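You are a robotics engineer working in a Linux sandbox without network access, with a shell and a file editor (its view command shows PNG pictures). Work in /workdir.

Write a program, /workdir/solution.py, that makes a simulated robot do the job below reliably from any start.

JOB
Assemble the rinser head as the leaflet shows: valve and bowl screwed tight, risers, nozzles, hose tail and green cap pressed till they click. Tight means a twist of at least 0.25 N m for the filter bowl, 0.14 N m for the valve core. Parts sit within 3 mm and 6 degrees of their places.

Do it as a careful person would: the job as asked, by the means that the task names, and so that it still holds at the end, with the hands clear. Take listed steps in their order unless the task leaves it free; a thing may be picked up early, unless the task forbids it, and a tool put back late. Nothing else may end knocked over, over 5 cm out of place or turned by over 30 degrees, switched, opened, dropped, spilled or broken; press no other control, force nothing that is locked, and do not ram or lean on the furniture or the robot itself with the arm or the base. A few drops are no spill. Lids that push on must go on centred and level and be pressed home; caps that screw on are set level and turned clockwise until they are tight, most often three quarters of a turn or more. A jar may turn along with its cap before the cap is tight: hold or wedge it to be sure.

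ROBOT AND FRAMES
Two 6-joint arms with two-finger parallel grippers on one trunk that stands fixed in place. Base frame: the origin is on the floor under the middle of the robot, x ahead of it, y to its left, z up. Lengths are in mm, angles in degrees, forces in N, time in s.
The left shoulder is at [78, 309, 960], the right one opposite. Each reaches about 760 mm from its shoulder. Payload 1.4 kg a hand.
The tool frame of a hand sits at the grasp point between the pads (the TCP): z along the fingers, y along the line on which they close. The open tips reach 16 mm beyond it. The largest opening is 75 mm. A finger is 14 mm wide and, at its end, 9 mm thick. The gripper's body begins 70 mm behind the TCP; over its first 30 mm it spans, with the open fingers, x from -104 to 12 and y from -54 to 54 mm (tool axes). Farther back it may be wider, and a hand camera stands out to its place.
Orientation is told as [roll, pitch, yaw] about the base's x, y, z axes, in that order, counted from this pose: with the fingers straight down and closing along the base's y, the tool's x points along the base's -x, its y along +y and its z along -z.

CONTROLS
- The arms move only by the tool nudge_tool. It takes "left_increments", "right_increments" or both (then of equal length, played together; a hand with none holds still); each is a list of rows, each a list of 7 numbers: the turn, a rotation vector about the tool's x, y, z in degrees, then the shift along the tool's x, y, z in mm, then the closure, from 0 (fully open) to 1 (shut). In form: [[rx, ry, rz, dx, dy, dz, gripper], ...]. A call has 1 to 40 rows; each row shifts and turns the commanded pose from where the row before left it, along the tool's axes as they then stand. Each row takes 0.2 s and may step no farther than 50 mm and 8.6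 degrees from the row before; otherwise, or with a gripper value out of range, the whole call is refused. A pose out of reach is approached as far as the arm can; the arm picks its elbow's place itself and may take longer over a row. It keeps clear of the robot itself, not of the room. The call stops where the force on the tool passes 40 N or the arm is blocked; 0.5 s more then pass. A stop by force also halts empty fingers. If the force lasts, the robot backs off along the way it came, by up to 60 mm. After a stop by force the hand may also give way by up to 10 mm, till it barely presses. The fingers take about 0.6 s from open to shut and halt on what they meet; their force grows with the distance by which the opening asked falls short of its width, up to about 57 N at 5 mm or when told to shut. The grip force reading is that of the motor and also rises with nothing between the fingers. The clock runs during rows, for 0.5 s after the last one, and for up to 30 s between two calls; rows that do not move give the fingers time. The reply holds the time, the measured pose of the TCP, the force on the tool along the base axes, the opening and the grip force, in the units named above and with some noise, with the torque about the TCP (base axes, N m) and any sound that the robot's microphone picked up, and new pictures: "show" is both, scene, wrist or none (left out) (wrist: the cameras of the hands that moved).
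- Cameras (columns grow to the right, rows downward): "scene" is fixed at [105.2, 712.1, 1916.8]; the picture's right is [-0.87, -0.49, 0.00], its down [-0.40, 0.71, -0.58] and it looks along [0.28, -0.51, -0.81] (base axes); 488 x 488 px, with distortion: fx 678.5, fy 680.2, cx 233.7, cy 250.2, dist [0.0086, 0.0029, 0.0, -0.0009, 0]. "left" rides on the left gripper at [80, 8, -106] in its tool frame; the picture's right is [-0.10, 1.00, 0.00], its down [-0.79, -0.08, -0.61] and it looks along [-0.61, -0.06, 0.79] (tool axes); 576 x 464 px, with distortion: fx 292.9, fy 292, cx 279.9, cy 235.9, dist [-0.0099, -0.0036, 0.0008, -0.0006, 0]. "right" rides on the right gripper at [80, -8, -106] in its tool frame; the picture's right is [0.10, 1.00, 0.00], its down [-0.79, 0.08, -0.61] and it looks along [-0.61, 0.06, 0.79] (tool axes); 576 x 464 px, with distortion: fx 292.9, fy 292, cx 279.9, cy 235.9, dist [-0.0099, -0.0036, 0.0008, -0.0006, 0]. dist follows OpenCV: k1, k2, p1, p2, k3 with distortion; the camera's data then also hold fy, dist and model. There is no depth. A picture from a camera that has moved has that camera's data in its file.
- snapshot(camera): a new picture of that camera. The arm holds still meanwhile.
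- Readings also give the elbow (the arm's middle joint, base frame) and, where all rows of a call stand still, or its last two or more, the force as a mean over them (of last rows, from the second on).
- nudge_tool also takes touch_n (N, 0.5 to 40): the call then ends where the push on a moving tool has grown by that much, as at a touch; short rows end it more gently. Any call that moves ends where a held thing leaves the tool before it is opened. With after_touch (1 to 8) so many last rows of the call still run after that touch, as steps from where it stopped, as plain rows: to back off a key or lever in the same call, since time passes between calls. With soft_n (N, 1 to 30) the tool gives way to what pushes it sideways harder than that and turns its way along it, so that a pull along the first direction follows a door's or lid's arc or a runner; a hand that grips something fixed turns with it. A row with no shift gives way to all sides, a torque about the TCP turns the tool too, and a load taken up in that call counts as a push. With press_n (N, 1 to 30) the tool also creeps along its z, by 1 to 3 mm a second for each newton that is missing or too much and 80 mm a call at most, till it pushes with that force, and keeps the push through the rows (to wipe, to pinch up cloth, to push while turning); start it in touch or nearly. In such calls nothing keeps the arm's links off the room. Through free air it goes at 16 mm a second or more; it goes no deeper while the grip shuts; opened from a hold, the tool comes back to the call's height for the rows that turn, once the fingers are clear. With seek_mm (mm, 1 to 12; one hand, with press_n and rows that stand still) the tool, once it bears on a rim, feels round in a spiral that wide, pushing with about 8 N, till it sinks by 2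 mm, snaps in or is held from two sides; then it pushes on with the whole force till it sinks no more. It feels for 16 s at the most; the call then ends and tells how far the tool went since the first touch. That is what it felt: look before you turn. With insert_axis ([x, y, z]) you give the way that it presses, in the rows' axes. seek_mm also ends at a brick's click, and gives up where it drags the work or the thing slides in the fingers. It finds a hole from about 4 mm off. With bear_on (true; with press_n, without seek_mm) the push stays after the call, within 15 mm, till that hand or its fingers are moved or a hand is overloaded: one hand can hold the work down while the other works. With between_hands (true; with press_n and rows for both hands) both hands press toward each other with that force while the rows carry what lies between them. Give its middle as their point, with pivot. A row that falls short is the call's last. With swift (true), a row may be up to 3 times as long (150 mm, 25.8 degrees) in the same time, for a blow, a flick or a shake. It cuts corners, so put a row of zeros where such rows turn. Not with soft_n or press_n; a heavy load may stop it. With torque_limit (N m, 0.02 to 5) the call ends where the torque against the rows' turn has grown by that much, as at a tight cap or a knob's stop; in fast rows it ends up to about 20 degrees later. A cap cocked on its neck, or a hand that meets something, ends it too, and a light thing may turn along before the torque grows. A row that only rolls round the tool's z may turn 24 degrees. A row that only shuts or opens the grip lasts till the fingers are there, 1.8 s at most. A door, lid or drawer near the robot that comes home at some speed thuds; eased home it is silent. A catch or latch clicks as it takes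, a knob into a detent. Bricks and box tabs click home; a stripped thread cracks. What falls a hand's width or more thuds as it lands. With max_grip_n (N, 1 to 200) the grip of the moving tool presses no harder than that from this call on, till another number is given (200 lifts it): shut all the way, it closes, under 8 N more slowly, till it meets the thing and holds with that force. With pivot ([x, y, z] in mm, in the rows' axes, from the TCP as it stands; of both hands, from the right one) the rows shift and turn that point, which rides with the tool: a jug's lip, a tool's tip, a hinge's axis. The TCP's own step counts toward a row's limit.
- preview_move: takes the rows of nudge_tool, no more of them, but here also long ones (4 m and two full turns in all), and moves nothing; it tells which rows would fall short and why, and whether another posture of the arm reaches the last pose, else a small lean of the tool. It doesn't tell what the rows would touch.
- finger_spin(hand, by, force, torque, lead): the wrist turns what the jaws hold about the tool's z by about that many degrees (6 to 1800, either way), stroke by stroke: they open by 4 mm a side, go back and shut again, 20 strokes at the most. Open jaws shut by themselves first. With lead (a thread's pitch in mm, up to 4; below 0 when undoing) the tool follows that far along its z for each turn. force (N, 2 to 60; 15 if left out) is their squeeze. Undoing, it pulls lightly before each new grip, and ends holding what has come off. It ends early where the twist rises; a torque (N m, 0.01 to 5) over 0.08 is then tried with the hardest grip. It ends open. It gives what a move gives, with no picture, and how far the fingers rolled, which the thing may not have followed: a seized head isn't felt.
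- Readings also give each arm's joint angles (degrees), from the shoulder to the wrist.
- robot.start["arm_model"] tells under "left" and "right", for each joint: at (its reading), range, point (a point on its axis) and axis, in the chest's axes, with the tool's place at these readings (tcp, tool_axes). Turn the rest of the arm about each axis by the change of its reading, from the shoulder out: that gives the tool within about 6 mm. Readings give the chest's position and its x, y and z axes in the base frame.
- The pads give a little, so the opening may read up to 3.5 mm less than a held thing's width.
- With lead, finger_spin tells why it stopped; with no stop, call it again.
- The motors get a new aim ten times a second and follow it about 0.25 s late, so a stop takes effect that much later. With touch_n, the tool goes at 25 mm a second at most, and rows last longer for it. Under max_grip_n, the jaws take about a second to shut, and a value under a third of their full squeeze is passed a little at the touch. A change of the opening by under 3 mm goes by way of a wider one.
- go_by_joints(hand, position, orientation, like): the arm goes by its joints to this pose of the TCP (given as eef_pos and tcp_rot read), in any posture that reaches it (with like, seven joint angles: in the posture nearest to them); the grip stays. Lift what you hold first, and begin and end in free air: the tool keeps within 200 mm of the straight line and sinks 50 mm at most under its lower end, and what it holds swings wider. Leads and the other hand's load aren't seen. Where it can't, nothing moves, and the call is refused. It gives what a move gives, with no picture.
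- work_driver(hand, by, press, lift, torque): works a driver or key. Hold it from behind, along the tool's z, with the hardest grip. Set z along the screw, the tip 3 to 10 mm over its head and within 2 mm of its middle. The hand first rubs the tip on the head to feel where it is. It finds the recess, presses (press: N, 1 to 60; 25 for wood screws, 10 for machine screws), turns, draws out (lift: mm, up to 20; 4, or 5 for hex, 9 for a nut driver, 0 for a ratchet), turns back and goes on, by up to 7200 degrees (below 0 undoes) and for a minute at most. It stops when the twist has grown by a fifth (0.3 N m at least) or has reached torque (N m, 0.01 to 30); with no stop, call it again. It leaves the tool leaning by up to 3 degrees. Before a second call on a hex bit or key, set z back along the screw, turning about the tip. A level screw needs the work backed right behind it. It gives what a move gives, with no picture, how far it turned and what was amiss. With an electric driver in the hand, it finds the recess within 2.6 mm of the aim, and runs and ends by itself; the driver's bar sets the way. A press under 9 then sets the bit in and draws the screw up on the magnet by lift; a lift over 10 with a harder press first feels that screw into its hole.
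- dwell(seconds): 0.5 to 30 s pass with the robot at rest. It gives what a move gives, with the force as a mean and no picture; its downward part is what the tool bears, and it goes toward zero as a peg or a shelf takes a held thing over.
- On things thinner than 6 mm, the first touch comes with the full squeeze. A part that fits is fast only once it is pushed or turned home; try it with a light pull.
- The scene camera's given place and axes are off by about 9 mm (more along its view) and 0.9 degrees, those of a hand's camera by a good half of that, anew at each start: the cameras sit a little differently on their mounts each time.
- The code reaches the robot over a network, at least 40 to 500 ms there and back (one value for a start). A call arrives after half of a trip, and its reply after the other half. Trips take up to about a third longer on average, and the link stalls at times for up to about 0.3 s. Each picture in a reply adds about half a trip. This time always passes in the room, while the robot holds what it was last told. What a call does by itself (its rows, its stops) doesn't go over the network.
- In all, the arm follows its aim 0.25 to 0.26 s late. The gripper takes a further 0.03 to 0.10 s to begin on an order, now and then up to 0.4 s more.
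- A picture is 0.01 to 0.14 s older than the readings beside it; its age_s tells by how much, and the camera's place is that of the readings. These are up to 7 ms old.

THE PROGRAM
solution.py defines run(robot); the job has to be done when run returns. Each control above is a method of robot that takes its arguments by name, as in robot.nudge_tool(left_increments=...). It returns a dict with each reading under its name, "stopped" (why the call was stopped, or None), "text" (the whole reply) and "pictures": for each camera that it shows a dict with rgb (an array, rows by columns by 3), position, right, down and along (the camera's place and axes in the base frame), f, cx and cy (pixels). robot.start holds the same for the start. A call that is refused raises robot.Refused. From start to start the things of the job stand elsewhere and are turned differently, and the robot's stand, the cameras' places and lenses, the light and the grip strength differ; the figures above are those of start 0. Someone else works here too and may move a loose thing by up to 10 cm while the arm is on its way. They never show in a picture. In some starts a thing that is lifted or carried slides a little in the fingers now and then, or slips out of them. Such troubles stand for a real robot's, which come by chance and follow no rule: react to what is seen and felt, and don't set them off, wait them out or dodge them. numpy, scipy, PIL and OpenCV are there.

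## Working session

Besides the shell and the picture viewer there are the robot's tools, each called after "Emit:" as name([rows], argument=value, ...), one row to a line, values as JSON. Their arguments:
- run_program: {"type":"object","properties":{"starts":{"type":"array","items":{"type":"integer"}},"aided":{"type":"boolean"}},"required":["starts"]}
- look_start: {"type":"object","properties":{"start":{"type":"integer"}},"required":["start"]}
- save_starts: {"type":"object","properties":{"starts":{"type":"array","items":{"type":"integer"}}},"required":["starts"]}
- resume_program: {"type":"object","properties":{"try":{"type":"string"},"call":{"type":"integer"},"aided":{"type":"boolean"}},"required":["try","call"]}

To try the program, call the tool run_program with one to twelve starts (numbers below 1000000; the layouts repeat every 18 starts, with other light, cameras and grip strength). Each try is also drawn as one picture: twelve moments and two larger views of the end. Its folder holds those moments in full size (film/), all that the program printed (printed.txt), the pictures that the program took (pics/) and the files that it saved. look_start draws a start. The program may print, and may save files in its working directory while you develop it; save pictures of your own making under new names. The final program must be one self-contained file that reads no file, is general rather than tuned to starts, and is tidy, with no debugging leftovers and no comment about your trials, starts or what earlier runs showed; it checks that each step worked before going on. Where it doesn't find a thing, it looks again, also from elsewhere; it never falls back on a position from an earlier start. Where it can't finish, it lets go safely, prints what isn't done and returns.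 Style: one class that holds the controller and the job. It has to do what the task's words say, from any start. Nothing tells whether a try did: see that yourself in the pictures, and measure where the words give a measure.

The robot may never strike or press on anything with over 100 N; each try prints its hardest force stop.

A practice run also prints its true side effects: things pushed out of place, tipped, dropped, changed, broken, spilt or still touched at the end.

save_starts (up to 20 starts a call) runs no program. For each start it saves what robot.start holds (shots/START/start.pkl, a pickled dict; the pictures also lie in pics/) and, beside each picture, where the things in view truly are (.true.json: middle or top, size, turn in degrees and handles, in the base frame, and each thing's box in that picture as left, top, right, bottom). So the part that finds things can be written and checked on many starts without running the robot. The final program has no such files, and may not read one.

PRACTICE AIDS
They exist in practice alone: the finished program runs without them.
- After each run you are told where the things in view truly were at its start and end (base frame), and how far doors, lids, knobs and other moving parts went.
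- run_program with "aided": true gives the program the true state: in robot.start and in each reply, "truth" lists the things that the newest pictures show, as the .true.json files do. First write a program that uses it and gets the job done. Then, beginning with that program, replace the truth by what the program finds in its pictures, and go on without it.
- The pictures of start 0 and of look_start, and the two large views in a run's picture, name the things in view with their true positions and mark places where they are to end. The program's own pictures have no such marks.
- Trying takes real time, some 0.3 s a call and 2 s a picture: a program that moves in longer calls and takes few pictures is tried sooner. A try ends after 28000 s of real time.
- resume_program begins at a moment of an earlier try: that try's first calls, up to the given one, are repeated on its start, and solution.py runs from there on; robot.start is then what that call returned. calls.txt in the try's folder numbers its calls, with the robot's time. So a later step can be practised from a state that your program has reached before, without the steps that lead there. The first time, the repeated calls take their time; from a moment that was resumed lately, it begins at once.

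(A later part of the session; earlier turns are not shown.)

```bash
cd /workdir; ls; ls dev src cache; wc -l src/*.py; cat dev/exp.py
```

```text
cache
dev
pics
runs
shots
solution.py
src
start0
v
cache:
0.pkl
3.pkl
5.pkl
7.pkl
ck
colours.npy
fric.pkl
hyps.pkl
items_bar.pkl
items_bowl.pkl
items_cap.pkl
items_cartridge.pkl
items_core.pkl
items_seal.pkl
items_tail.pkl
lin.pkl
obs.pkl
t0.pkl
t1.pkl
t2.pkl
t3.pkl
t4.pkl
t5.pkl
t6.pkl
t7.pkl
t8.pkl

dev:
__pycache__
boot.py
br.py
brief.sh
cal.py
calls.py
collect_old.py
drv.py
ed.py
em.py
exp.py
exp1.py
exp_full.py
exp_now.py
fingerfit.py
fnd.py
harness.py
kin.py
learn.py
lg.sh
man005.pkl
mfit.py
mock.py
mysheet.py
plantest.py
plot.py
prof.py
prof2.py
shapefit.py
tcal.py
tower.py
vw.py

src:
a_geometry.py
a_palette.py
b_shapes.py
c_grasps.py
c_vision.py
d_calib.py
e_find.py
f_motion.py
g_plan.py
h_job.py
   149 src/a_geometry.py
    28 src/a_palette.py
   203 src/b_shapes.py
   168 src/c_grasps.py
   387 src/c_vision.py
   174 src/d_calib.py
   129 src/e_find.py
   215 src/f_motion.py
   156 src/g_plan.py
   556 src/h_job.py
  2165 total
START=int(os.getcwd().split('start')[-1].split('_')[0])
MAXSB=4
class Abort(Exception): pass
def tru(J,kind,near):
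    T=[t for t in J.robot.last.get('truth') or [] if KIND.get(t['name'])==kind]
    if not T: return None
    return min(T,key=lambda t:norm(near-np.array(t['centre'])))
def say(J,part,label,*more):
    t=tru(J,part.kind,middle_of(part)); M=tru(J,'manifold',np.zeros(3))
    if t is None: return log('  ##',label,part.kind,middle_of(part).round(1),*more)
    c=np.array(t['centre'])
    rel=(apply(inv(upright(M)),c)-Z*(DECK+HEIGHT[part.kind]/2)).round(1) if M and norm(c-M['centre'])<170 else ''
    log('  ##',label,part.kind,'err',(middle_of(part)-c).round(1),'tilt %.1f/%d'%(angle_between(part.pose[:3,2],Z),t['tilt']),'yaw',t['yaw'],rel,*more)
class Dev(RinserAssembly):
    def play(s,hand,aims,**o):
        a=s.aim[hand]
        try: return super().play(hand,aims,**o)
        finally:
            fn=sys._getframe(1); chain=[]
            while fn and len(chain)<5: chain.append(fn.f_code.co_name); fn=fn.f_back
            with open('calls.pkl','ab') as f: pickle.dump(dict(n=s.robot.n,hand=hand,aims=np.array([a,*aims]),q=s.joints(hand),tool=s.tool_reading(hand),F=s.reading[hand+'_ft_force'],T=s.reading[hand+'_wrist_torque'],chain=chain,t=s.reading['time_s'],held=s.held[hand] and s.held[hand].kind,stop=s.reading['stopped'],post=np.array(s.posture[hand]),bias=np.array(s.bias[hand]),sense=np.array(s.sense[hand]),true=s.tool(hand)),f)
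    def learn(s,hand,point,meant,share=.8):
        try: return super().learn(hand,point,meant,share)
        except Setback: log('  MISS',meant-apply(s.tool(hand),point),'q',s.joints(hand),'post',s.posture[hand],'F',s.reading[hand+'_ft_force']); raise
    def picture(s,hand):
        s._v=super().picture(hand); return s._v
    def take_bearings(s,view,kinds=LANDMARKS):
        a=s.tool(view.hand)[:3,3]; ok=super().take_bearings(view,kinds); log('  bearings',ok,(s.tool(view.hand)[:3,3]-a).round(1))
        if not ok and len(kinds)==1: save_view(s,view,[('manifold',s.landmarks['manifold'].pose)],'nobear')
        return ok
    def track(s,part,view):
        a=middle_of(part); c=super().track(part,view); say(s,part,'track',(middle_of(part)-a).round(1),'same' if c is not None else 'LOST' if part.lost else 'OTHER')
        save_view(s,view,[(part.kind,part.pose)],'look '+part.kind); return c
    def see_in_hand(s,view):
        p=s.held[view.hand]; b=p.in_hand; f=super().see_in_hand(view); d=untwist(p.in_hand@inv(b))
        p.kind=='nozzle' and s.robot.verbose and log('tipz',(inv(p.in_hand)@[0,0,14.5,1])[:3].round(1)); say(s,p,'held','d',d[[0,1,2,4]].round(1),'q %.2f s %.2f'%(f.quality,f.score)); save_view(s,view,[(p.kind,p.pose)],'held '+p.kind); return f
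    def see_seat(s,view,step):
        P=super().see_seat(view,step); M=s.landmarks['manifold'].pose
        if P is not M: log('  seat',(apply(inv(M)@P,step.place)-step.place).round(1))
        return P
    def see_fitted(s,part,view):
        r=super().see_fitted(part,view); say(s,part,'FITTED','rise',r and round(r,1),'clicks',s.clicks); save_view(s,view,[(part.kind,part.pose)],'fitted '+part.kind); return r
    def notice_gaps(s,view):
        super().notice_gaps(view)
        for p in s.parts:
            if p.lost: say(s,p,'GAP')
    def next_move(s,step):
        m=super().next_move(step); d=lambda T:f"{np.degrees(np.arccos(-T[2,2]*.999999))*np.sign(T[2,0]):.0f}"
        log('MOVE',m.part.kind,m.hand,'final' if m.final else 'to %s'%m.place[:3,3].round(),d(m.pick),'>',d(m.place@m.grasp.pose),'cost %.0f'%m.cost,'t',s.reading['time_s']); return m
    def foot(s,hand,point=None,line=None):
        if point is None: point,line=s.held[hand].in_hand[:3,3],s._m
        return str((apply(s.tool(hand),point)-line).round(1)).replace('  ',' ').replace('[ ','[').replace(' ]',']')
    def dip(s,hand,goal,heights):
        super().dip(hand,goal,heights); s._d.append(s.foot(hand))
    def lower(s,hand,point,most):
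        n=s.robot.n; a=apply(s.tool(hand),point); super().lower(hand,point,most); s._low=f'low {2*(s.robot.n-n)}:{s.foot(hand,point,a)}'
        if hasattr(s,'_d'): s._d.append(s._low)
    def try_seat(s,hand,step,goal):
        s._d=[]; s._m=apply(goal,s.held[hand].in_hand[:3,3]); r=None
        try: r=super().try_seat(hand,step,goal); return r
        finally: log('  TRY',step.kind,r,'n',sum(d[0]=='[' for d in s._d)-1,*s._d[-3 if 'press' not in s._d[-1] else -4:],'clicks',s.clicks); del s._d
    def press(s,hand,point,line,brace,most,clicks):
        n=s.robot.n; super().press(hand,point,line,brace,most,clicks); t=f'press {3+2.5*(s.robot.n-n-1)} {s.foot(hand,point,line)}'
        s._d.append(t) if hasattr(s,'_d') else log('  ',s._low,t,'clicks',s.clicks,'/',clicks)
    def arrive(s,hand,goal,near):
        n=s.robot.n; r=super().arrive(hand,goal,near); log('  arrive',s.robot.n-n,s.foot(hand,np.zeros(3),goal[:3,3])); return r
    def poke(s,part,most):
        log('POKE',part.kind,part.seat[0],most); super().poke(part,most)
    def stroke_for(s,part):
        r=super().stroke_for(part); log('STROKE',r[0],len(r[2])*6,'lean',angle_between(-r[2][0][:3,2],Z).round(),r[1].pose[:3,3]); return r
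    def stroke(s,hand,tools,strains):
        n=s.robot.n; off=(s.tool(hand)-tools[0])[:3,3].round(1); r=super().stroke(hand,tools,strains); log('  stroke',s.held[hand].turned,'off',off,'calls',s.robot.n-n,np.round(strains,2),r); return r
    def advance(s,step):
        try: return super().advance(step)
        except Setback as e:
            log('SETBACK',e,'|',' '.join(f.name for f in traceback.extract_tb(e.__traceback__)[2:])); s._sb=getattr(s,'_sb',0)+1
            if s._sb>=MAXSB or 'nowhere' in str(e): raise Abort()
            raise
    def look_for(s,kind,near=None):
        log('LOOKFOR',kind,near); super().look_for(kind,near); say(s,s.parts[-1],'found')
    def __getstate__(s): return {}
def begin(robot):
    J=Dev(robot); robot.verbose=0
    if restore(J) is None:
        views=J.survey()
        for kind,count in PARTS.items(): J.parts+=J.search(kind,views,count)
        log('FOUND',len(J.parts),[(p.kind,round(angle_between(p.pose[:3,2],Z))) for p in J.parts if p.pose[2,2]<.999])
        for s in J.sightings: slim(s.view,{})
        J.sightings=[]; mark(J,'survey',views=views); del views
    else:
        for p in J.fitted(): p.step=next(t for t in LEAFLET if t.kind==p.kind and norm(t.place-p.step.place)<1e-6)
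    return J
def mark(J,name,**extra):
    J.play('right',[J.aim['right']]); J.__dict__.pop('_v',0); checkpoint(J,name,**extra)
exec(open('/workdir/dev/exp_now.py').read())
```

```bash
cd /workdir; cat src/h_job.py
```

```text
    # ------------------------------------------------------------ keeping track of things

    def take_bearings(self, view, kinds=LANDMARKS):
        """Corrects where a hand is thought to be by the nearest landmark that shows well in its view."""
        doubt = 2 * sum(self.eye_doubt(view)) + np.diag([2, 2, 1, 0.02, 0.02, 0.02])
        known = [self.landmarks[kind] for kind in kinds if kind in self.landmarks]
        for thing in sorted(known, key=lambda thing: norm(thing.pose[:3, 3] - self.tool(view.hand)[:3, 3])):
            fit = self.sight(SHAPES[thing.kind], view, thing.pose, doubt, (8, 4, 3, 2, 1.5, 1.5), self.parts)
            change = thing.pose @ inv(fit.pose)
            tip = self.tool(view.hand)[:3, 3]
            if fit.matched > 45 and fit.quality > 0.5 and norm(apply(change, tip) - tip) < 10:
                self.fix[view.hand], view.eye = change @ self.fix[view.hand], change @ view.eye
                return True
        return False

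    def face_manifold(self, view):
        """Takes bearings from the manifold, which has to be found again if it does not show where it was."""
        if not self.take_bearings(view, ["manifold"]):
            self.landmarks["manifold"].lost = True
            raise Setback("the manifold is not where it was")

    def views_of(self, point, distance):
        """Yields views of a point from ever other sides, with an empty hand where one can get there."""
        relief, taken = self.relief(self.held.values()), []
        options = []
        for hand, swing, lean in itertools.product(HANDS, range(-90, 91, 30), range(-15, 46, 15)):
            pose = tool_pose(point, heading(point - SHOULDER[hand]) + swing, lean) @ shift(z=-distance)
            margin = joint_margin(self.motors_for(hand, pose))
            if margin > 3 and room_on(relief, pose[None], hand_at(FULL_GAP), HAND[:, 3])[0] > 25:
                cost = abs(lean) / 15 + abs(swing) / 90 + 10 / margin + 9 * bool(self.held[hand])
                options.append((cost + norm(self.tool(hand)[:3, 3] - point) / 250, hand, pose))
        for _, hand, pose in sorted(options, key=lambda option: option[0]):
            if all(angle_between(pose[:3, 0], other[:3, 0]) > 55 for other in taken):
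                taken.append(pose)
                self.gap[hand] = self.gap[hand] if self.held[hand] else FULL_GAP
                self.travel(hand, pose)
                view = self.picture(hand)
                self.take_bearings(view)
                yield view

    def look_for(self, kind, near=None):
        """Looks for one more part of a kind, round a point or else all over the bench; returns whether it is found."""
        spots = [np.array([x, y, TABLE]) for y in (-330, -110, 110, 330) for x in (420, 580)]
        for spot in spots if near is None else [np.r_[near[:2], TABLE]]:
            views = []
            for view in itertools.islice(self.views_of(spot, 190), 3):
                views.append(view)
                found = self.search(kind, views, 1, spot, 170) if len(views) > 1 else []
                if found:
                    self.parts += found
                    return True
        return False

    def forget(self, part):
        self.parts = [other for other in self.parts if other is not part]

    def find_manifold(self):
        """Finds the manifold again after it has been moved."""
        manifold = self.landmarks["manifold"]
        for view in self.views_of(manifold.pose[:3, 3], 210):
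            fits = [fit_shape(SHAPES["manifold"], [view], lambda x, pose=pose: pose @ planar(x[0], x[1], x[2], x[3]),
                              [10, 10, 2, 4], (14, 7, 4, 3, 2, 1.5), self.parts)
                    for pose in [manifold.pose, *search_flat("manifold", view)]]
            best = max(fits, key=lambda fit: fit.matched)
            if best.matched > 100 and best.quality > 0.55:
                manifold.pose = shift(z=TABLE - best.pose[2, 3]) @ best.pose
                for part in self.fitted():
                    part.pose = manifold.pose @ frame(part.seat)
                return
        raise Missing("the manifold is nowhere to be seen")

    def notice_gaps(self, view):
        """Marks as lost the loose parts that the view should show and does not."""
        places = np.array([shift(dx, dy) for dx in range(-8, 9, 4) for dy in range(-8, 9, 4)])
        for part in self.loose():
            if norm(middle_of(part) - view.eye[:3, 3]) < 320:
                net, area = colour_match(part.kind, places @ part.pose, [view], self.things([part]))
                part.lost = part.lost or (area > 150 and net.max() < -0.55 * area)

    def track(self, part, view):
        """Fits a loose part anew to a close view; returns how far it has shifted, or None if it lies otherwise."""
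        middle, least = middle_of(part), LEAST_SCORE.get(part.kind, 0.9) - 0.25
        screens = self.screens_near(middle, SIZE[part.kind], [part])
        resting = abs(self.rested(part.kind, part.pose)[2, 3] - part.pose[2, 3]) < 1.5
        same = self.refined(part.kind, part.pose, [view], screens, 0 if resting else 1)
        other = self.identify(part.kind, [view], np.r_[middle[:2], self.floor_under(middle)], [part])
        best = other if other and other.score > max(same.score + 0.25, least) else same
        if best.score < least:
            part.lost = True
            return None
        change, part.pose = best.pose @ inv(part.pose), best.pose
        return change if best is same and norm(apply(change, middle) - middle) < 8 else None

    def see_in_hand(self, view):
        """Measures how the held part sits between the fingers, where it may have slid or swivelled."""
        part, tool = self.held[view.hand], view.eye @ inv(self.mount(view.hand))
        views = [whole(view)]

        def fitted(guess, doubt):
            fit = fit_shape(SHAPES[part.kind], views, lambda x: tool @ twist(x) @ guess, doubt, (3, 3, 2, 1.5, 1.5))
            moved = untwist(inv(tool) @ fit.pose @ inv(part.gripped))
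            fit.worth = rated(part.kind, fit, views).score - 0.025 * norm(moved[:3]) - 0.016 * norm(moved[3:])
            fit.worth += 0.5 * jet_shown(fit.pose, views) if part.kind == "nozzle" else 0
            return fit

        steps = np.array([(dx, 0, dz) for dx in np.arange(-12, 12.1, 1.2) for dz in np.arange(-14, 14.1, 1.4)])
        swivels, slides = np.arange(-42, 43, 6), np.array([frame(step) for step in steps])
        guesses = np.array([slides @ turn(Y * swivel) @ part.gripped for swivel in swivels])
        match = match_map(part.kind, tool @ guesses, views) - 0.01 * norm(steps, axis=1)
        same, steady = fitted(part.gripped, [1.5, 0.6, 1, 1, 1, 1]), len(swivels) // 2
        fits = [fitted(guesses[row, match[row].argmax()], [2, 0.6, 2, 1, 1 if row == steady else 3, 1])
                for row in {steady, *np.argsort(0.003 * np.abs(swivels) - match.max(1))[:3]}]
        best = max([same, *fits], key=lambda fit: fit.worth + 0.05 * (fit is same))
        part.pose, part.in_hand = best.pose, inv(tool) @ best.pose
        if best.worth > same.worth + 0.25:
            part.gripped = part.in_hand
        return best

    def see_seat(self, view, step):
        """The frame of the manifold as what carries the step's seat has it, which may stand a little askew."""
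        hosts = [part for part in self.fitted() if abs(part.seat[2] + HEIGHT[part.kind] - step.mouth) < 3]
        shape = [Record(**{**vars(solid), "middle": solid.middle + part.seat})
                 for part in hosts for solid in SHAPES[part.kind]]
        manifold = self.landmarks["manifold"].pose
        if not shape:
            return manifold
        fit = fit_shape(shape, [view], lambda x: manifold @ frame(step.place) @ planar(*x) @ frame(-step.place),
                        [1.5, 1.5, 0.5, 0.7], (5, 3, 2, 1.5), [p for p in self.things(hosts) if p.kind != "board"])
        return fit.pose if fit.matched > 25 and fit.quality > 0.4 else manifold

    def see_fitted(self, part, view):
        """The height over its seat at which a fitted part shows, or None if it does not show there."""
        manifold, views = self.landmarks["manifold"].pose, [whole(view)]
        screens = self.screens_near(middle_of(part), 30, [part])
        poses = np.array([manifold @ frame(part.seat + Z * rise) for rise in np.arange(-8, 12.1, 0.5)])
        pose = poses[match_map(part.kind, [poses], views, screens).argmax()]
        fit = fit_shape(SHAPES[part.kind], views, lambda x: pose @ frame(x), [0.5, 0.5, 3], (3, 2, 1.5), screens)
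        shown = rated(part.kind, fit, views, screens).score > LEAST_SCORE.get(part.kind, 0.9) - 0.35
        return (inv(manifold) @ fit.pose)[2, 3] - part.seat[2] if shown else None

    def inspect(self, part):
        """The height over its seat at which a fitted part shows from one of several sides, or None."""
        rises = (self.see_fitted(part, view) for view in itertools.islice(self.views_of(middle_of(part), 110), 3))
        return next((rise for rise in rises if rise is not None), None)

    # ------------------------------------------------------------ picking up and putting down

    def way_back(self, tool):
        """The way back from a tool pose along which the camera keeps the part in sight, per mm of height."""
        return tool[:3, 2] / tool[2, 2] if tool[2, 0] > 0.1 and tool[2, 2] < -0.5 else Z

    def opening(self, part, tool, width):
        """The widest useful opening of the fingers round a part that keeps them clear of other things."""
        relief = self.relief([part])
        gaps = np.minimum(width + 2 * np.array([10, 8, 6, LEAST_SPARE]), FULL_GAP)
        rooms = np.array([room_on(relief, tool[None], hand_at(gap + 3), HAND[:, 3])[0] for gap in gaps])
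        return gaps[np.argmax(rooms >= min(rooms.max(), 4) - 0.5)]

    def grip(self, hand, part, width):
        """Shuts the fingers on a part and makes sure that they have it."""
        opening = self.gap[hand]
        self.set_gap(hand, 0)
        if not -6 < self.reading[hand + "_finger_gap"] - width < 3.5:
            self.set_gap(hand, opening)
            raise Setback(f"the fingers missed the {part.kind}")
        self.held[hand], part.width = part, width
        part.in_hand = inv(self.tool(hand)) @ part.pose

    def pick(self, move):
        """Looks at a part from just above, and lifts it if it still lies as the move has it."""
        hand, part, way = move.hand, move.part, self.way_back(move.pick)
        self.gap[hand] = min(move.grasp.width + 30, FULL_GAP)
        self.travel(hand, frame(way * 55) @ move.pick)
        view = self.picture(hand)
        sure = self.take_bearings(view)
        change = self.track(part, view)
        if sure:
            self.notice_gaps(view)
        if change is None or any(other.lost for other in self.parts):
            return False
        goal = change @ move.pick
        self.gap[hand] = self.opening(part, goal, move.grasp.width)
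        self.approach(hand, goal, way, (30, 22, 12, 5))
        self.arrive(hand, goal, 1.1 if part.kind in ("nozzle", "seal") else 1.8)
        self.grip(hand, part, move.grasp.width)
        part.in_hand = part.gripped = centred(inv(self.tool(hand)) @ goal @ inv(move.grasp.pose), move.grasp)
        self.follow(hand, self.sweep(hand, [self.posture[hand], self.raised(hand, goal, 35)], 12))
        self.see_in_hand(self.picture(hand))
        return True

    def best_hold(self, hand, poses, fitting=False):
        """Which of these poses the held part can best be brought to as it sits in the fingers, or None."""
        part = self.held[hand]
        grasp = Record(pose=inv(part.in_hand), width=part.width, fits=True)
        cost = self.hold_costs(hand, [grasp], poses, self.relief([part]), fitting, leeway=2.5)[0][0]
        return poses[cost.argmin()] if np.isfinite(cost.min()) else None

    def put(self, hand, place=None):
        """Sets the held part down: at the place if it still can be, else wherever there is room."""
        part = self.held[hand]

        def choices():
            if place is not None:
                yield spins_of(part.kind, place)
            relief = self.relief([part])
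            for stance in (np.eye(4), turn(Y * 90))[:1 if part.kind in ("bar", "seal") else 2]:
                yield from (spins_of(part.kind, pose) for pose in self.free_places(part.kind, stance, relief))
            yield from (turns_of(part.kind, pose) for pose in self.free_places(part.kind, part.pose, relief))

        place = next((pose for pose in (self.best_hold(hand, poses) for poses in choices()) if pose is not None), None)
        if place is None:
            raise Setback(f"there is no place to put the {part.kind} down")
        self.travel(hand, shift(z=30) @ place @ inv(part.in_hand))
        view = self.picture(hand)
        self.see_in_hand(view)
        self.take_bearings(view)
        goal = place @ inv(part.in_hand)
        self.approach(hand, goal, Z, (20, 12, 5))
        self.lower(hand, part.in_hand[:3, 3], 14)
        self.push(hand, part.in_hand[:3, 3], (1, 0), 1)
        part.pose = frame((self.tool(hand) @ part.in_hand - place)[:3, 3] * [1, 1, 0]) @ place
        self.release(hand)

    def release(self, hand):
        """Opens the fingers and draws them back from the part."""
        part, self.held[hand] = self.held[hand], None
        self.set_gap(hand, self.opening(part, self.tool(hand), part.width))
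        self.draw_back(hand)

    def draw_back(self, hand):
        tool = self.tool(hand)
        stations = [self.raised(hand, frame(self.way_back(tool) * rise) @ tool, 0) for rise in (0, 20, 55)]
        self.follow(hand, self.sweep(hand, stations, 12))

    # ------------------------------------------------------------ fitting

    def line_up(self, hand, step):
        """Brings the held part just over its seat; returns the tool's pose with the part's foot at the mouth."""
        part, manifold = self.held[hand], self.landmarks["manifold"].pose
        pose = self.best_hold(hand, self.seat_poses(step, manifold), True)
        if pose is None:
            raise Setback(f"the {part.kind} sits awry in the fingers")
        mouth = shift(*step.place[:2], step.mouth) @ frame(axes=(inv(manifold) @ pose)[:3, :3])
        above = max(heights_on(self.relief([part]), pose[:3, 3])[0] - TABLE - step.mouth, 0)
        self.travel(hand, manifold @ shift(z=above + 24) @ mouth @ inv(part.in_hand))
        for last in (False, True):
            view = self.picture(hand)
            self.see_in_hand(view)
            self.face_manifold(view)
            part.pose = self.tool(hand) @ part.in_hand
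            goal = self.see_seat(view, step) @ mouth @ inv(part.in_hand)
            if not last:
                self.approach(hand, goal, Z, (above + 15, above + 9, 9)[:2 + (above > 3)])
        return goal

    def dip(self, hand, goal, heights):
        """Lifts the held part and lowers it from one height over a pose to another, always in the same way.

        The joints all come from the same side each time, so friction holds them back by the same amount.
< truncated lines 260-264 >
...ring[:, 2] for height in heights)
        aside = np.eye(6)[4] * np.copysign(1.0, steering[4, 2])
        rise = heights[0] - (apply(self.pose_at(hand, self.posture[hand]), foot) - apply(goal, foot))[2]
        lifted, high = self.posture[hand] + max(rise, 0) * steering[:, 2], top + 6 * steering[:, 2]
        self.follow(hand, [lifted, high + aside, high + aside, (high + top + aside) / 2,
                           *np.linspace(top, bottom, int(np.ptp(heights) / 1.5) + 2)])

    def try_seat(self, hand, step, goal, enough):
        """Lowers the held part at a pose, after rehearsing that in the air; returns whether it has sunk in enough."""
        foot, clicks = self.held[hand].in_hand[:3, 3], max(self.clicks, len(self.clicking()))
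        mouth, depth = apply(goal, foot), step.mouth - step.place[2] - step.slack

        def sunk():
            return mouth[2] - apply(self.tool(hand), foot)[2]

        def clicked():
            return step.manner == "click" and self.clicks > clicks

        for height, share in ((8, 0.9), (6, 0.6), (6, 0.4), (6, 0.35)):
            self.dip(hand, goal, (height + 4, height))
            miss = self.learn(hand, foot, mouth + Z * height, share)
            if norm(miss * [1, 1, 0.3]) < 1.1 and height < 8:
                break
        self.dip(hand, goal, (6, 0))
        self.lower(hand, foot, depth + (0 if step.slack else 7))
        if clicked() or sunk() > max(enough + 1, 7 * (step.kind in STIFF_FITS)):
            return True
        self.press(hand, foot, mouth, step.brace, 17 if step.kind in STIFF_FITS else 8, clicks + 1)
        if clicked() or sunk() > enough:
            return True
        self.push(hand, foot, (3, 0), 1)
        self.follow(hand, [self.posture[hand] + rise * self.steering(hand, foot, self.posture[hand])[:, 2]
                           for rise in np.arange(3, max(sunk(), 0) + 13, 3)])
        return False

    def enter(self, hand, step):
        """Lowers the held part into its seat; where it lands on the rim, it is lifted and tried a little aside.

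        The bowl sinks by little, but the cartridge guides it and the turning finds its thread: less is asked of it.
        """
        depth, clicks = step.mouth - step.place[2] - step.slack, None
        for count, spot in enumerate(likely_misses(self.tool(hand)[:3, 0])):
            if count % 2 == 0 or clicks != self.clicks:
                goal, clicks = self.line_up(hand, step), self.clicks
            enough = 2.4 - 1.2 * count if step.kind == "bowl" else max(0.62 * depth, 6 * (step.kind in STIFF_FITS))
            if self.try_seat(hand, step, frame(spot) @ goal, enough):
                return frame(spot) @ goal
        raise Setback(f"the {step.kind} does not find its way in")

    def press(self, hand, point, line, brace, most, clicks):
        """Pushes down ever harder along the upright line through a place, till so many clicks have taken.

        It ends pushing lightly, since a pull undoes them.
        """
        force = 3

        def slant():
            aside = brace * self.landmarks["manifold"].pose[:3, 0]
            aside = aside + 0.5 * (line - apply(self.tool(hand), point)) * [1, 1, 0] / (force + 3)
            return aside * min(1, 0.45 / max(norm(aside), 0.01))

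        while force < most - 1:
            stop, force = self.push(hand, point, (force, force + 2.5), 2, slant()), force + 2.5
            if stop or self.clicks >= clicks:
                break
        self.push(hand, point, (min(force, 12), 4), 2, slant())

    def fit(self, hand, step):
        """Takes the held part to its seat, clicks it home if it is that sort, and looks whether it sits there."""
        part, foot = self.held[hand], self.held[hand].in_hand[:3, 3]
        line = apply(self.enter(hand, step), foot)
        part.step, part.seat, part.turned, part.tight = step, step.place.copy(), 0.0, False
        part.pose = self.landmarks["manifold"].pose @ frame(part.seat)
        if step.kind == "bar" or self.clicks < len(self.clicking()) and step.kind not in STIFF_FITS:
            self.press(hand, foot, line, step.brace, 15, len(self.clicking()))
        elif step.kind not in STIFF_FITS:
            self.push(hand, foot, (4, 3), 1)
        self.release(hand)
        view = self.picture(hand)
        self.take_bearings(view, ["manifold"])
        clicked = step.manner == "click" and self.clicks >= len(self.clicking())
        if self.see_fitted(part, view) is None and not clicked and self.inspect(part) is None:
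            part.step, part.seat, part.lost = None, None, True
            raise Setback(f"the {part.kind} did not stay in its seat")

    def clicking(self):
        """The fitted parts that have to click, the newest first."""
        parts = [part for part in self.fitted() if part.step.manner == "click"]
        return sorted(parts, key=lambda part: [step is part.step for step in LEAFLET].index(True), reverse=True)

    def poke(self, part, most):
        """Presses a fitted part home with the fingertips, by way of the bar if that covers it."""
        top, gap = part.seat + Z * HEIGHT[part.kind], POKE_GAP.get(part.kind, 0.0)
        for bar in (other for other in self.fitted() if other.kind == "bar" and part.kind == "riser"):
            top, gap = bar.seat + [np.copysign(50, top[0]), 0, HEIGHT["bar"]], 0.0
        top, relief, ways = apply(self.landmarks["manifold"].pose, top), self.relief(), []
        for hand, swing, lean in itertools.product(HANDS, range(-105, 106, 15), range(-20, 46, 5)):
            tip = np.array([np.clip(-lean / 3, -4, 4), 0, 14.5])
            tool = tool_pose(top, heading(top - SHOULDER[hand]) + swing, lean) @ frame(-tip)
            margin = joint_margin(self.motors_for(hand, np.array([tool, shift(z=40) @ tool]))).min()
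            if margin > 1:
                room = room_on(relief, (shift(z=4) @ tool)[None], hand_at(gap)[8:], HAND[8:, 3])[0]
                ways.append(((lean / 12) ** 2 + abs(swing) / 60 + 12 / margin + max(5 - room, 0) ** 2, hand, tool, tip))
        if not ways:
            raise Setback(f"no finger reaches the {part.kind}")
        _, hand, tool, tip = min(ways, key=lambda way: way[0])
        self.gap[hand] = 40.0
        self.travel(hand, shift(z=45) @ tool)
        self.face_manifold(self.picture(hand))
        self.gap[hand] = gap
        self.approach(hand, tool, Z, (28, 20, 13, 9), tip)
        self.lower(hand, tip, 20)
        if abs(apply(self.tool(hand), tip)[2] - top[2] - 2) < 7:
            self.press(hand, tip, top, part.step.brace, most, len(self.clicking()))
        self.push(hand, tip, (3, 0), 1)
        self.follow(hand, self.sweep(hand, [self.posture[hand], self.raised(hand, tool, 45)], 12))

    def secure(self):
        """Presses the parts that click, one after another, till all their clicks have taken."""
        parts = self.clicking()
        suspects = parts[:1] + sorted(parts[1:], key=lambda part: part.kind != "riser")
        for most, part in itertools.product((19, 29), suspects):
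            if self.clicks < len(parts):
                self.poke(part, most)
        return self.clicks >= len(parts)

    # ------------------------------------------------------------ screwing

    def stroke_for(self, part):
        """The hand and its tool poses for the longest easy clockwise stroke on a fitted part."""
        relief, ways = self.relief([part]), []
        grasps = [grasp for grasp in GRASPS[part.kind]
                  if grasp.fits and grasp.pose[2, 2] < -0.6 and apply(grasp.pose, 16 * Z)[2] > 16.5]
        poses = np.array([part.pose @ turn(-Z * spin) for spin in range(0, 360, STROKE_STEP)])
        for hand in HANDS:
            costs, tools = self.hold_costs(hand, grasps, poses, relief)
            for grasp, cost, row in zip(grasps, costs, tools):
                order = np.roll(np.arange(len(cost)), -cost.argmax())
                for easy, run in itertools.groupby(order, lambda k, cost=cost: cost[k] < 9):
                    run = list(run)
                    if easy and len(run) > 5:
                        ways.append((cost[run].mean() + grasp.cost + 300 / len(run), hand, grasp, row[run]))
        if not ways:
            raise Setback(f"no grasp can turn the {part.kind}")
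        return min(ways, key=lambda way: way[0])[1:]

    def twist_on(self, hand, part):
        """The twist with which the held part resists a clockwise turn."""
        lever = (self.tool(hand)[:3, 3] - part.pose[:3, 3]) / 1000
        return (self.reading[hand + "_wrist_torque"] + np.cross(lever, self.reading[hand + "_ft_force"]))[2]

    def stroke(self, hand, tools, strains):
        """Turns the held part through the tool poses, ever more warily; returns whether it is tight.

        It is when the twist is well over what is needed, or stays over it while the fingers slip. A push from above
        keeps the manifold from turning along.
        """
        part, path = self.held[hand], self.motors_for(hand, tools)
        foot, needed = part.in_hand[:3, 3], part.step.twist_needed
        loads = np.array([self.load(hand, foot, -SCREW_PUSH * Z, q) for q in path])
        self.follow(hand, path[[0, 0]], np.outer((0.5, 1), loads[0]))
        at, tight = 0, False
        while at < len(path) - 1 and not tight:
            degrees = STROKE_STEP if strains else 12 if part.turned > 0.7 * THREAD_TURN else 32
            ahead = slice(at + 1, min(at + 1 + degrees // STROKE_STEP, len(path)))
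            if self.follow(hand, path[ahead], loads[ahead]):
                raise Setback(f"the {hand} hand met something")
            part.turned, at = part.turned + STROKE_STEP * (ahead.stop - ahead.start), ahead.stop - 1
            strain = self.twist_on(hand, part)
            if strain > 0.17:
                strains.append(strain)
            elif at > 4:
                strains.clear()
            tight = strain > 1.4 * needed + 0.18 or sum(past > needed + 0.1 for past in strains) > 7
        return tight

    def tighten(self, part):
        """Screws a part down stroke by stroke till it is tight."""
        hand, grasp, tools = self.stroke_for(part)
        way, strains, manifold = self.way_back(tools[0]), [], self.landmarks["manifold"]
        self.gap[hand] = opening = self.opening(part, tools[0], grasp.width)
        self.travel(hand, frame(way * 55) @ tools[0])
        self.face_manifold(self.picture(hand))
        self.approach(hand, tools[0], way, (30, 20, 10, 4))
        start = part.seat[2]
        while part.turned < 1.8 * THREAD_TURN:
            lowered = shift(z=part.seat[2] - start) @ tools
            self.arrive(hand, lowered[0], 2)
            self.grip(hand, part, grasp.width)
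            tight, bias = self.stroke(hand, lowered, strains), self.bias[hand]
            part.seat = part.step.place - Z * THREAD_DEPTH * (1 if tight else min(part.turned / THREAD_TURN, 1))
            part.pose = manifold.pose @ frame(part.seat)
            self.push(hand, part.in_hand[:3, 3], (SCREW_PUSH / 2, 0), 2)
            if tight:
                self.release(hand)
                if part.turned < THREAD_TURN / 2:
                    raise Setback(f"the {part.kind} jams before it is home")
                part.tight = True
                self.face_manifold(self.picture(hand))
                return
            self.held[hand], self.bias[hand] = None, bias
            self.set_gap(hand, opening)
            self.follow(hand, self.motors_for(hand, lowered[::4][::-1]))
            self.restate_aim(hand)
        self.draw_back(hand)
        part.step, part.seat = None, None
        raise Setback(f"the {part.kind} does not take its thread")

    # ------------------------------------------------------------ the job

    def tidy_up(self):
        """Empties the hands, and finds again whatever is not where it was thought to be."""
        for hand in HANDS:
            part = self.held[hand]
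            if part and part.seat is not None:
                self.release(hand)
            elif part:
                self.put(hand)
        if self.landmarks["manifold"].lost:
            self.find_manifold()
            self.landmarks["manifold"].lost = False
        for part in [part for part in self.parts if part.lost]:
            self.forget(part)
            self.look_for(part.kind, middle_of(part))

    def advance(self, step):
        """Does the next thing that a step of the leaflet needs; returns whether the step is done."""
        self.tidy_up()
        part = next((part for part in self.fitted() if part.step is step), None)
        if part:
            if step.manner == "screw" and not part.tight:
                self.tighten(part)
            self.secure()
            return True
        if not any(part.kind == step.kind for part in self.loose()) and not self.look_for(step.kind):
            raise Missing(f"a {step.kind} is nowhere to be seen")
        move = self.next_move(step)
        if self.pick(move):
            if move.final:
                self.fit(move.hand, step)
            else:
                self.put(move.hand, move.place)
        return False

    def carry_out(self, step):
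        troubles = [Setback("it takes too many moves")]
        for _ in range(20):
            try:
                if self.advance(step):
                    return
            except Setback as setback:
                troubles.append(setback)
                if sum(isinstance(trouble, Missing) for trouble in troubles) > 1:
                    break
        raise troubles[-1]

    def take_stock(self):
        """Looks over the bench and finds the manifold and the parts."""
        views = self.survey()
        if "manifold" not in self.landmarks:
            raise Missing("the manifold is nowhere to be seen")
        for kind, count in PARTS.items():
            self.parts += self.search(kind, views, count)

    def finish(self):
        """Lets go of whatever is held, and takes both hands clear."""
        for hand in HANDS:
            try:
                if self.held[hand]:
                    (self.put if self.held[hand].seat is None else self.release)(hand)
                self.travel(hand, PARK[hand])
            except Setback as setback:
                print(f"The {hand} hand is not clear: {setback}.")

    def work(self):
        """Does the job, and tells how far it got."""
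        steps = list(LEAFLET)
        try:
            self.take_stock()
            while steps:
                self.carry_out(steps[0])
                steps.pop(0)
        except Setback as setback:
            print(f"Stopped: {setback}. Not fitted: {', '.join(step.kind for step in steps)}.")
        self.finish()
        if self.clicks < len(self.clicking()):
            print(f"Only {self.clicks} of {len(self.clicking())} parts were heard to click.")
        elif not steps:
            print("The rinser head is assembled.")


def run(robot):
    RinserAssembly(robot).work()
```

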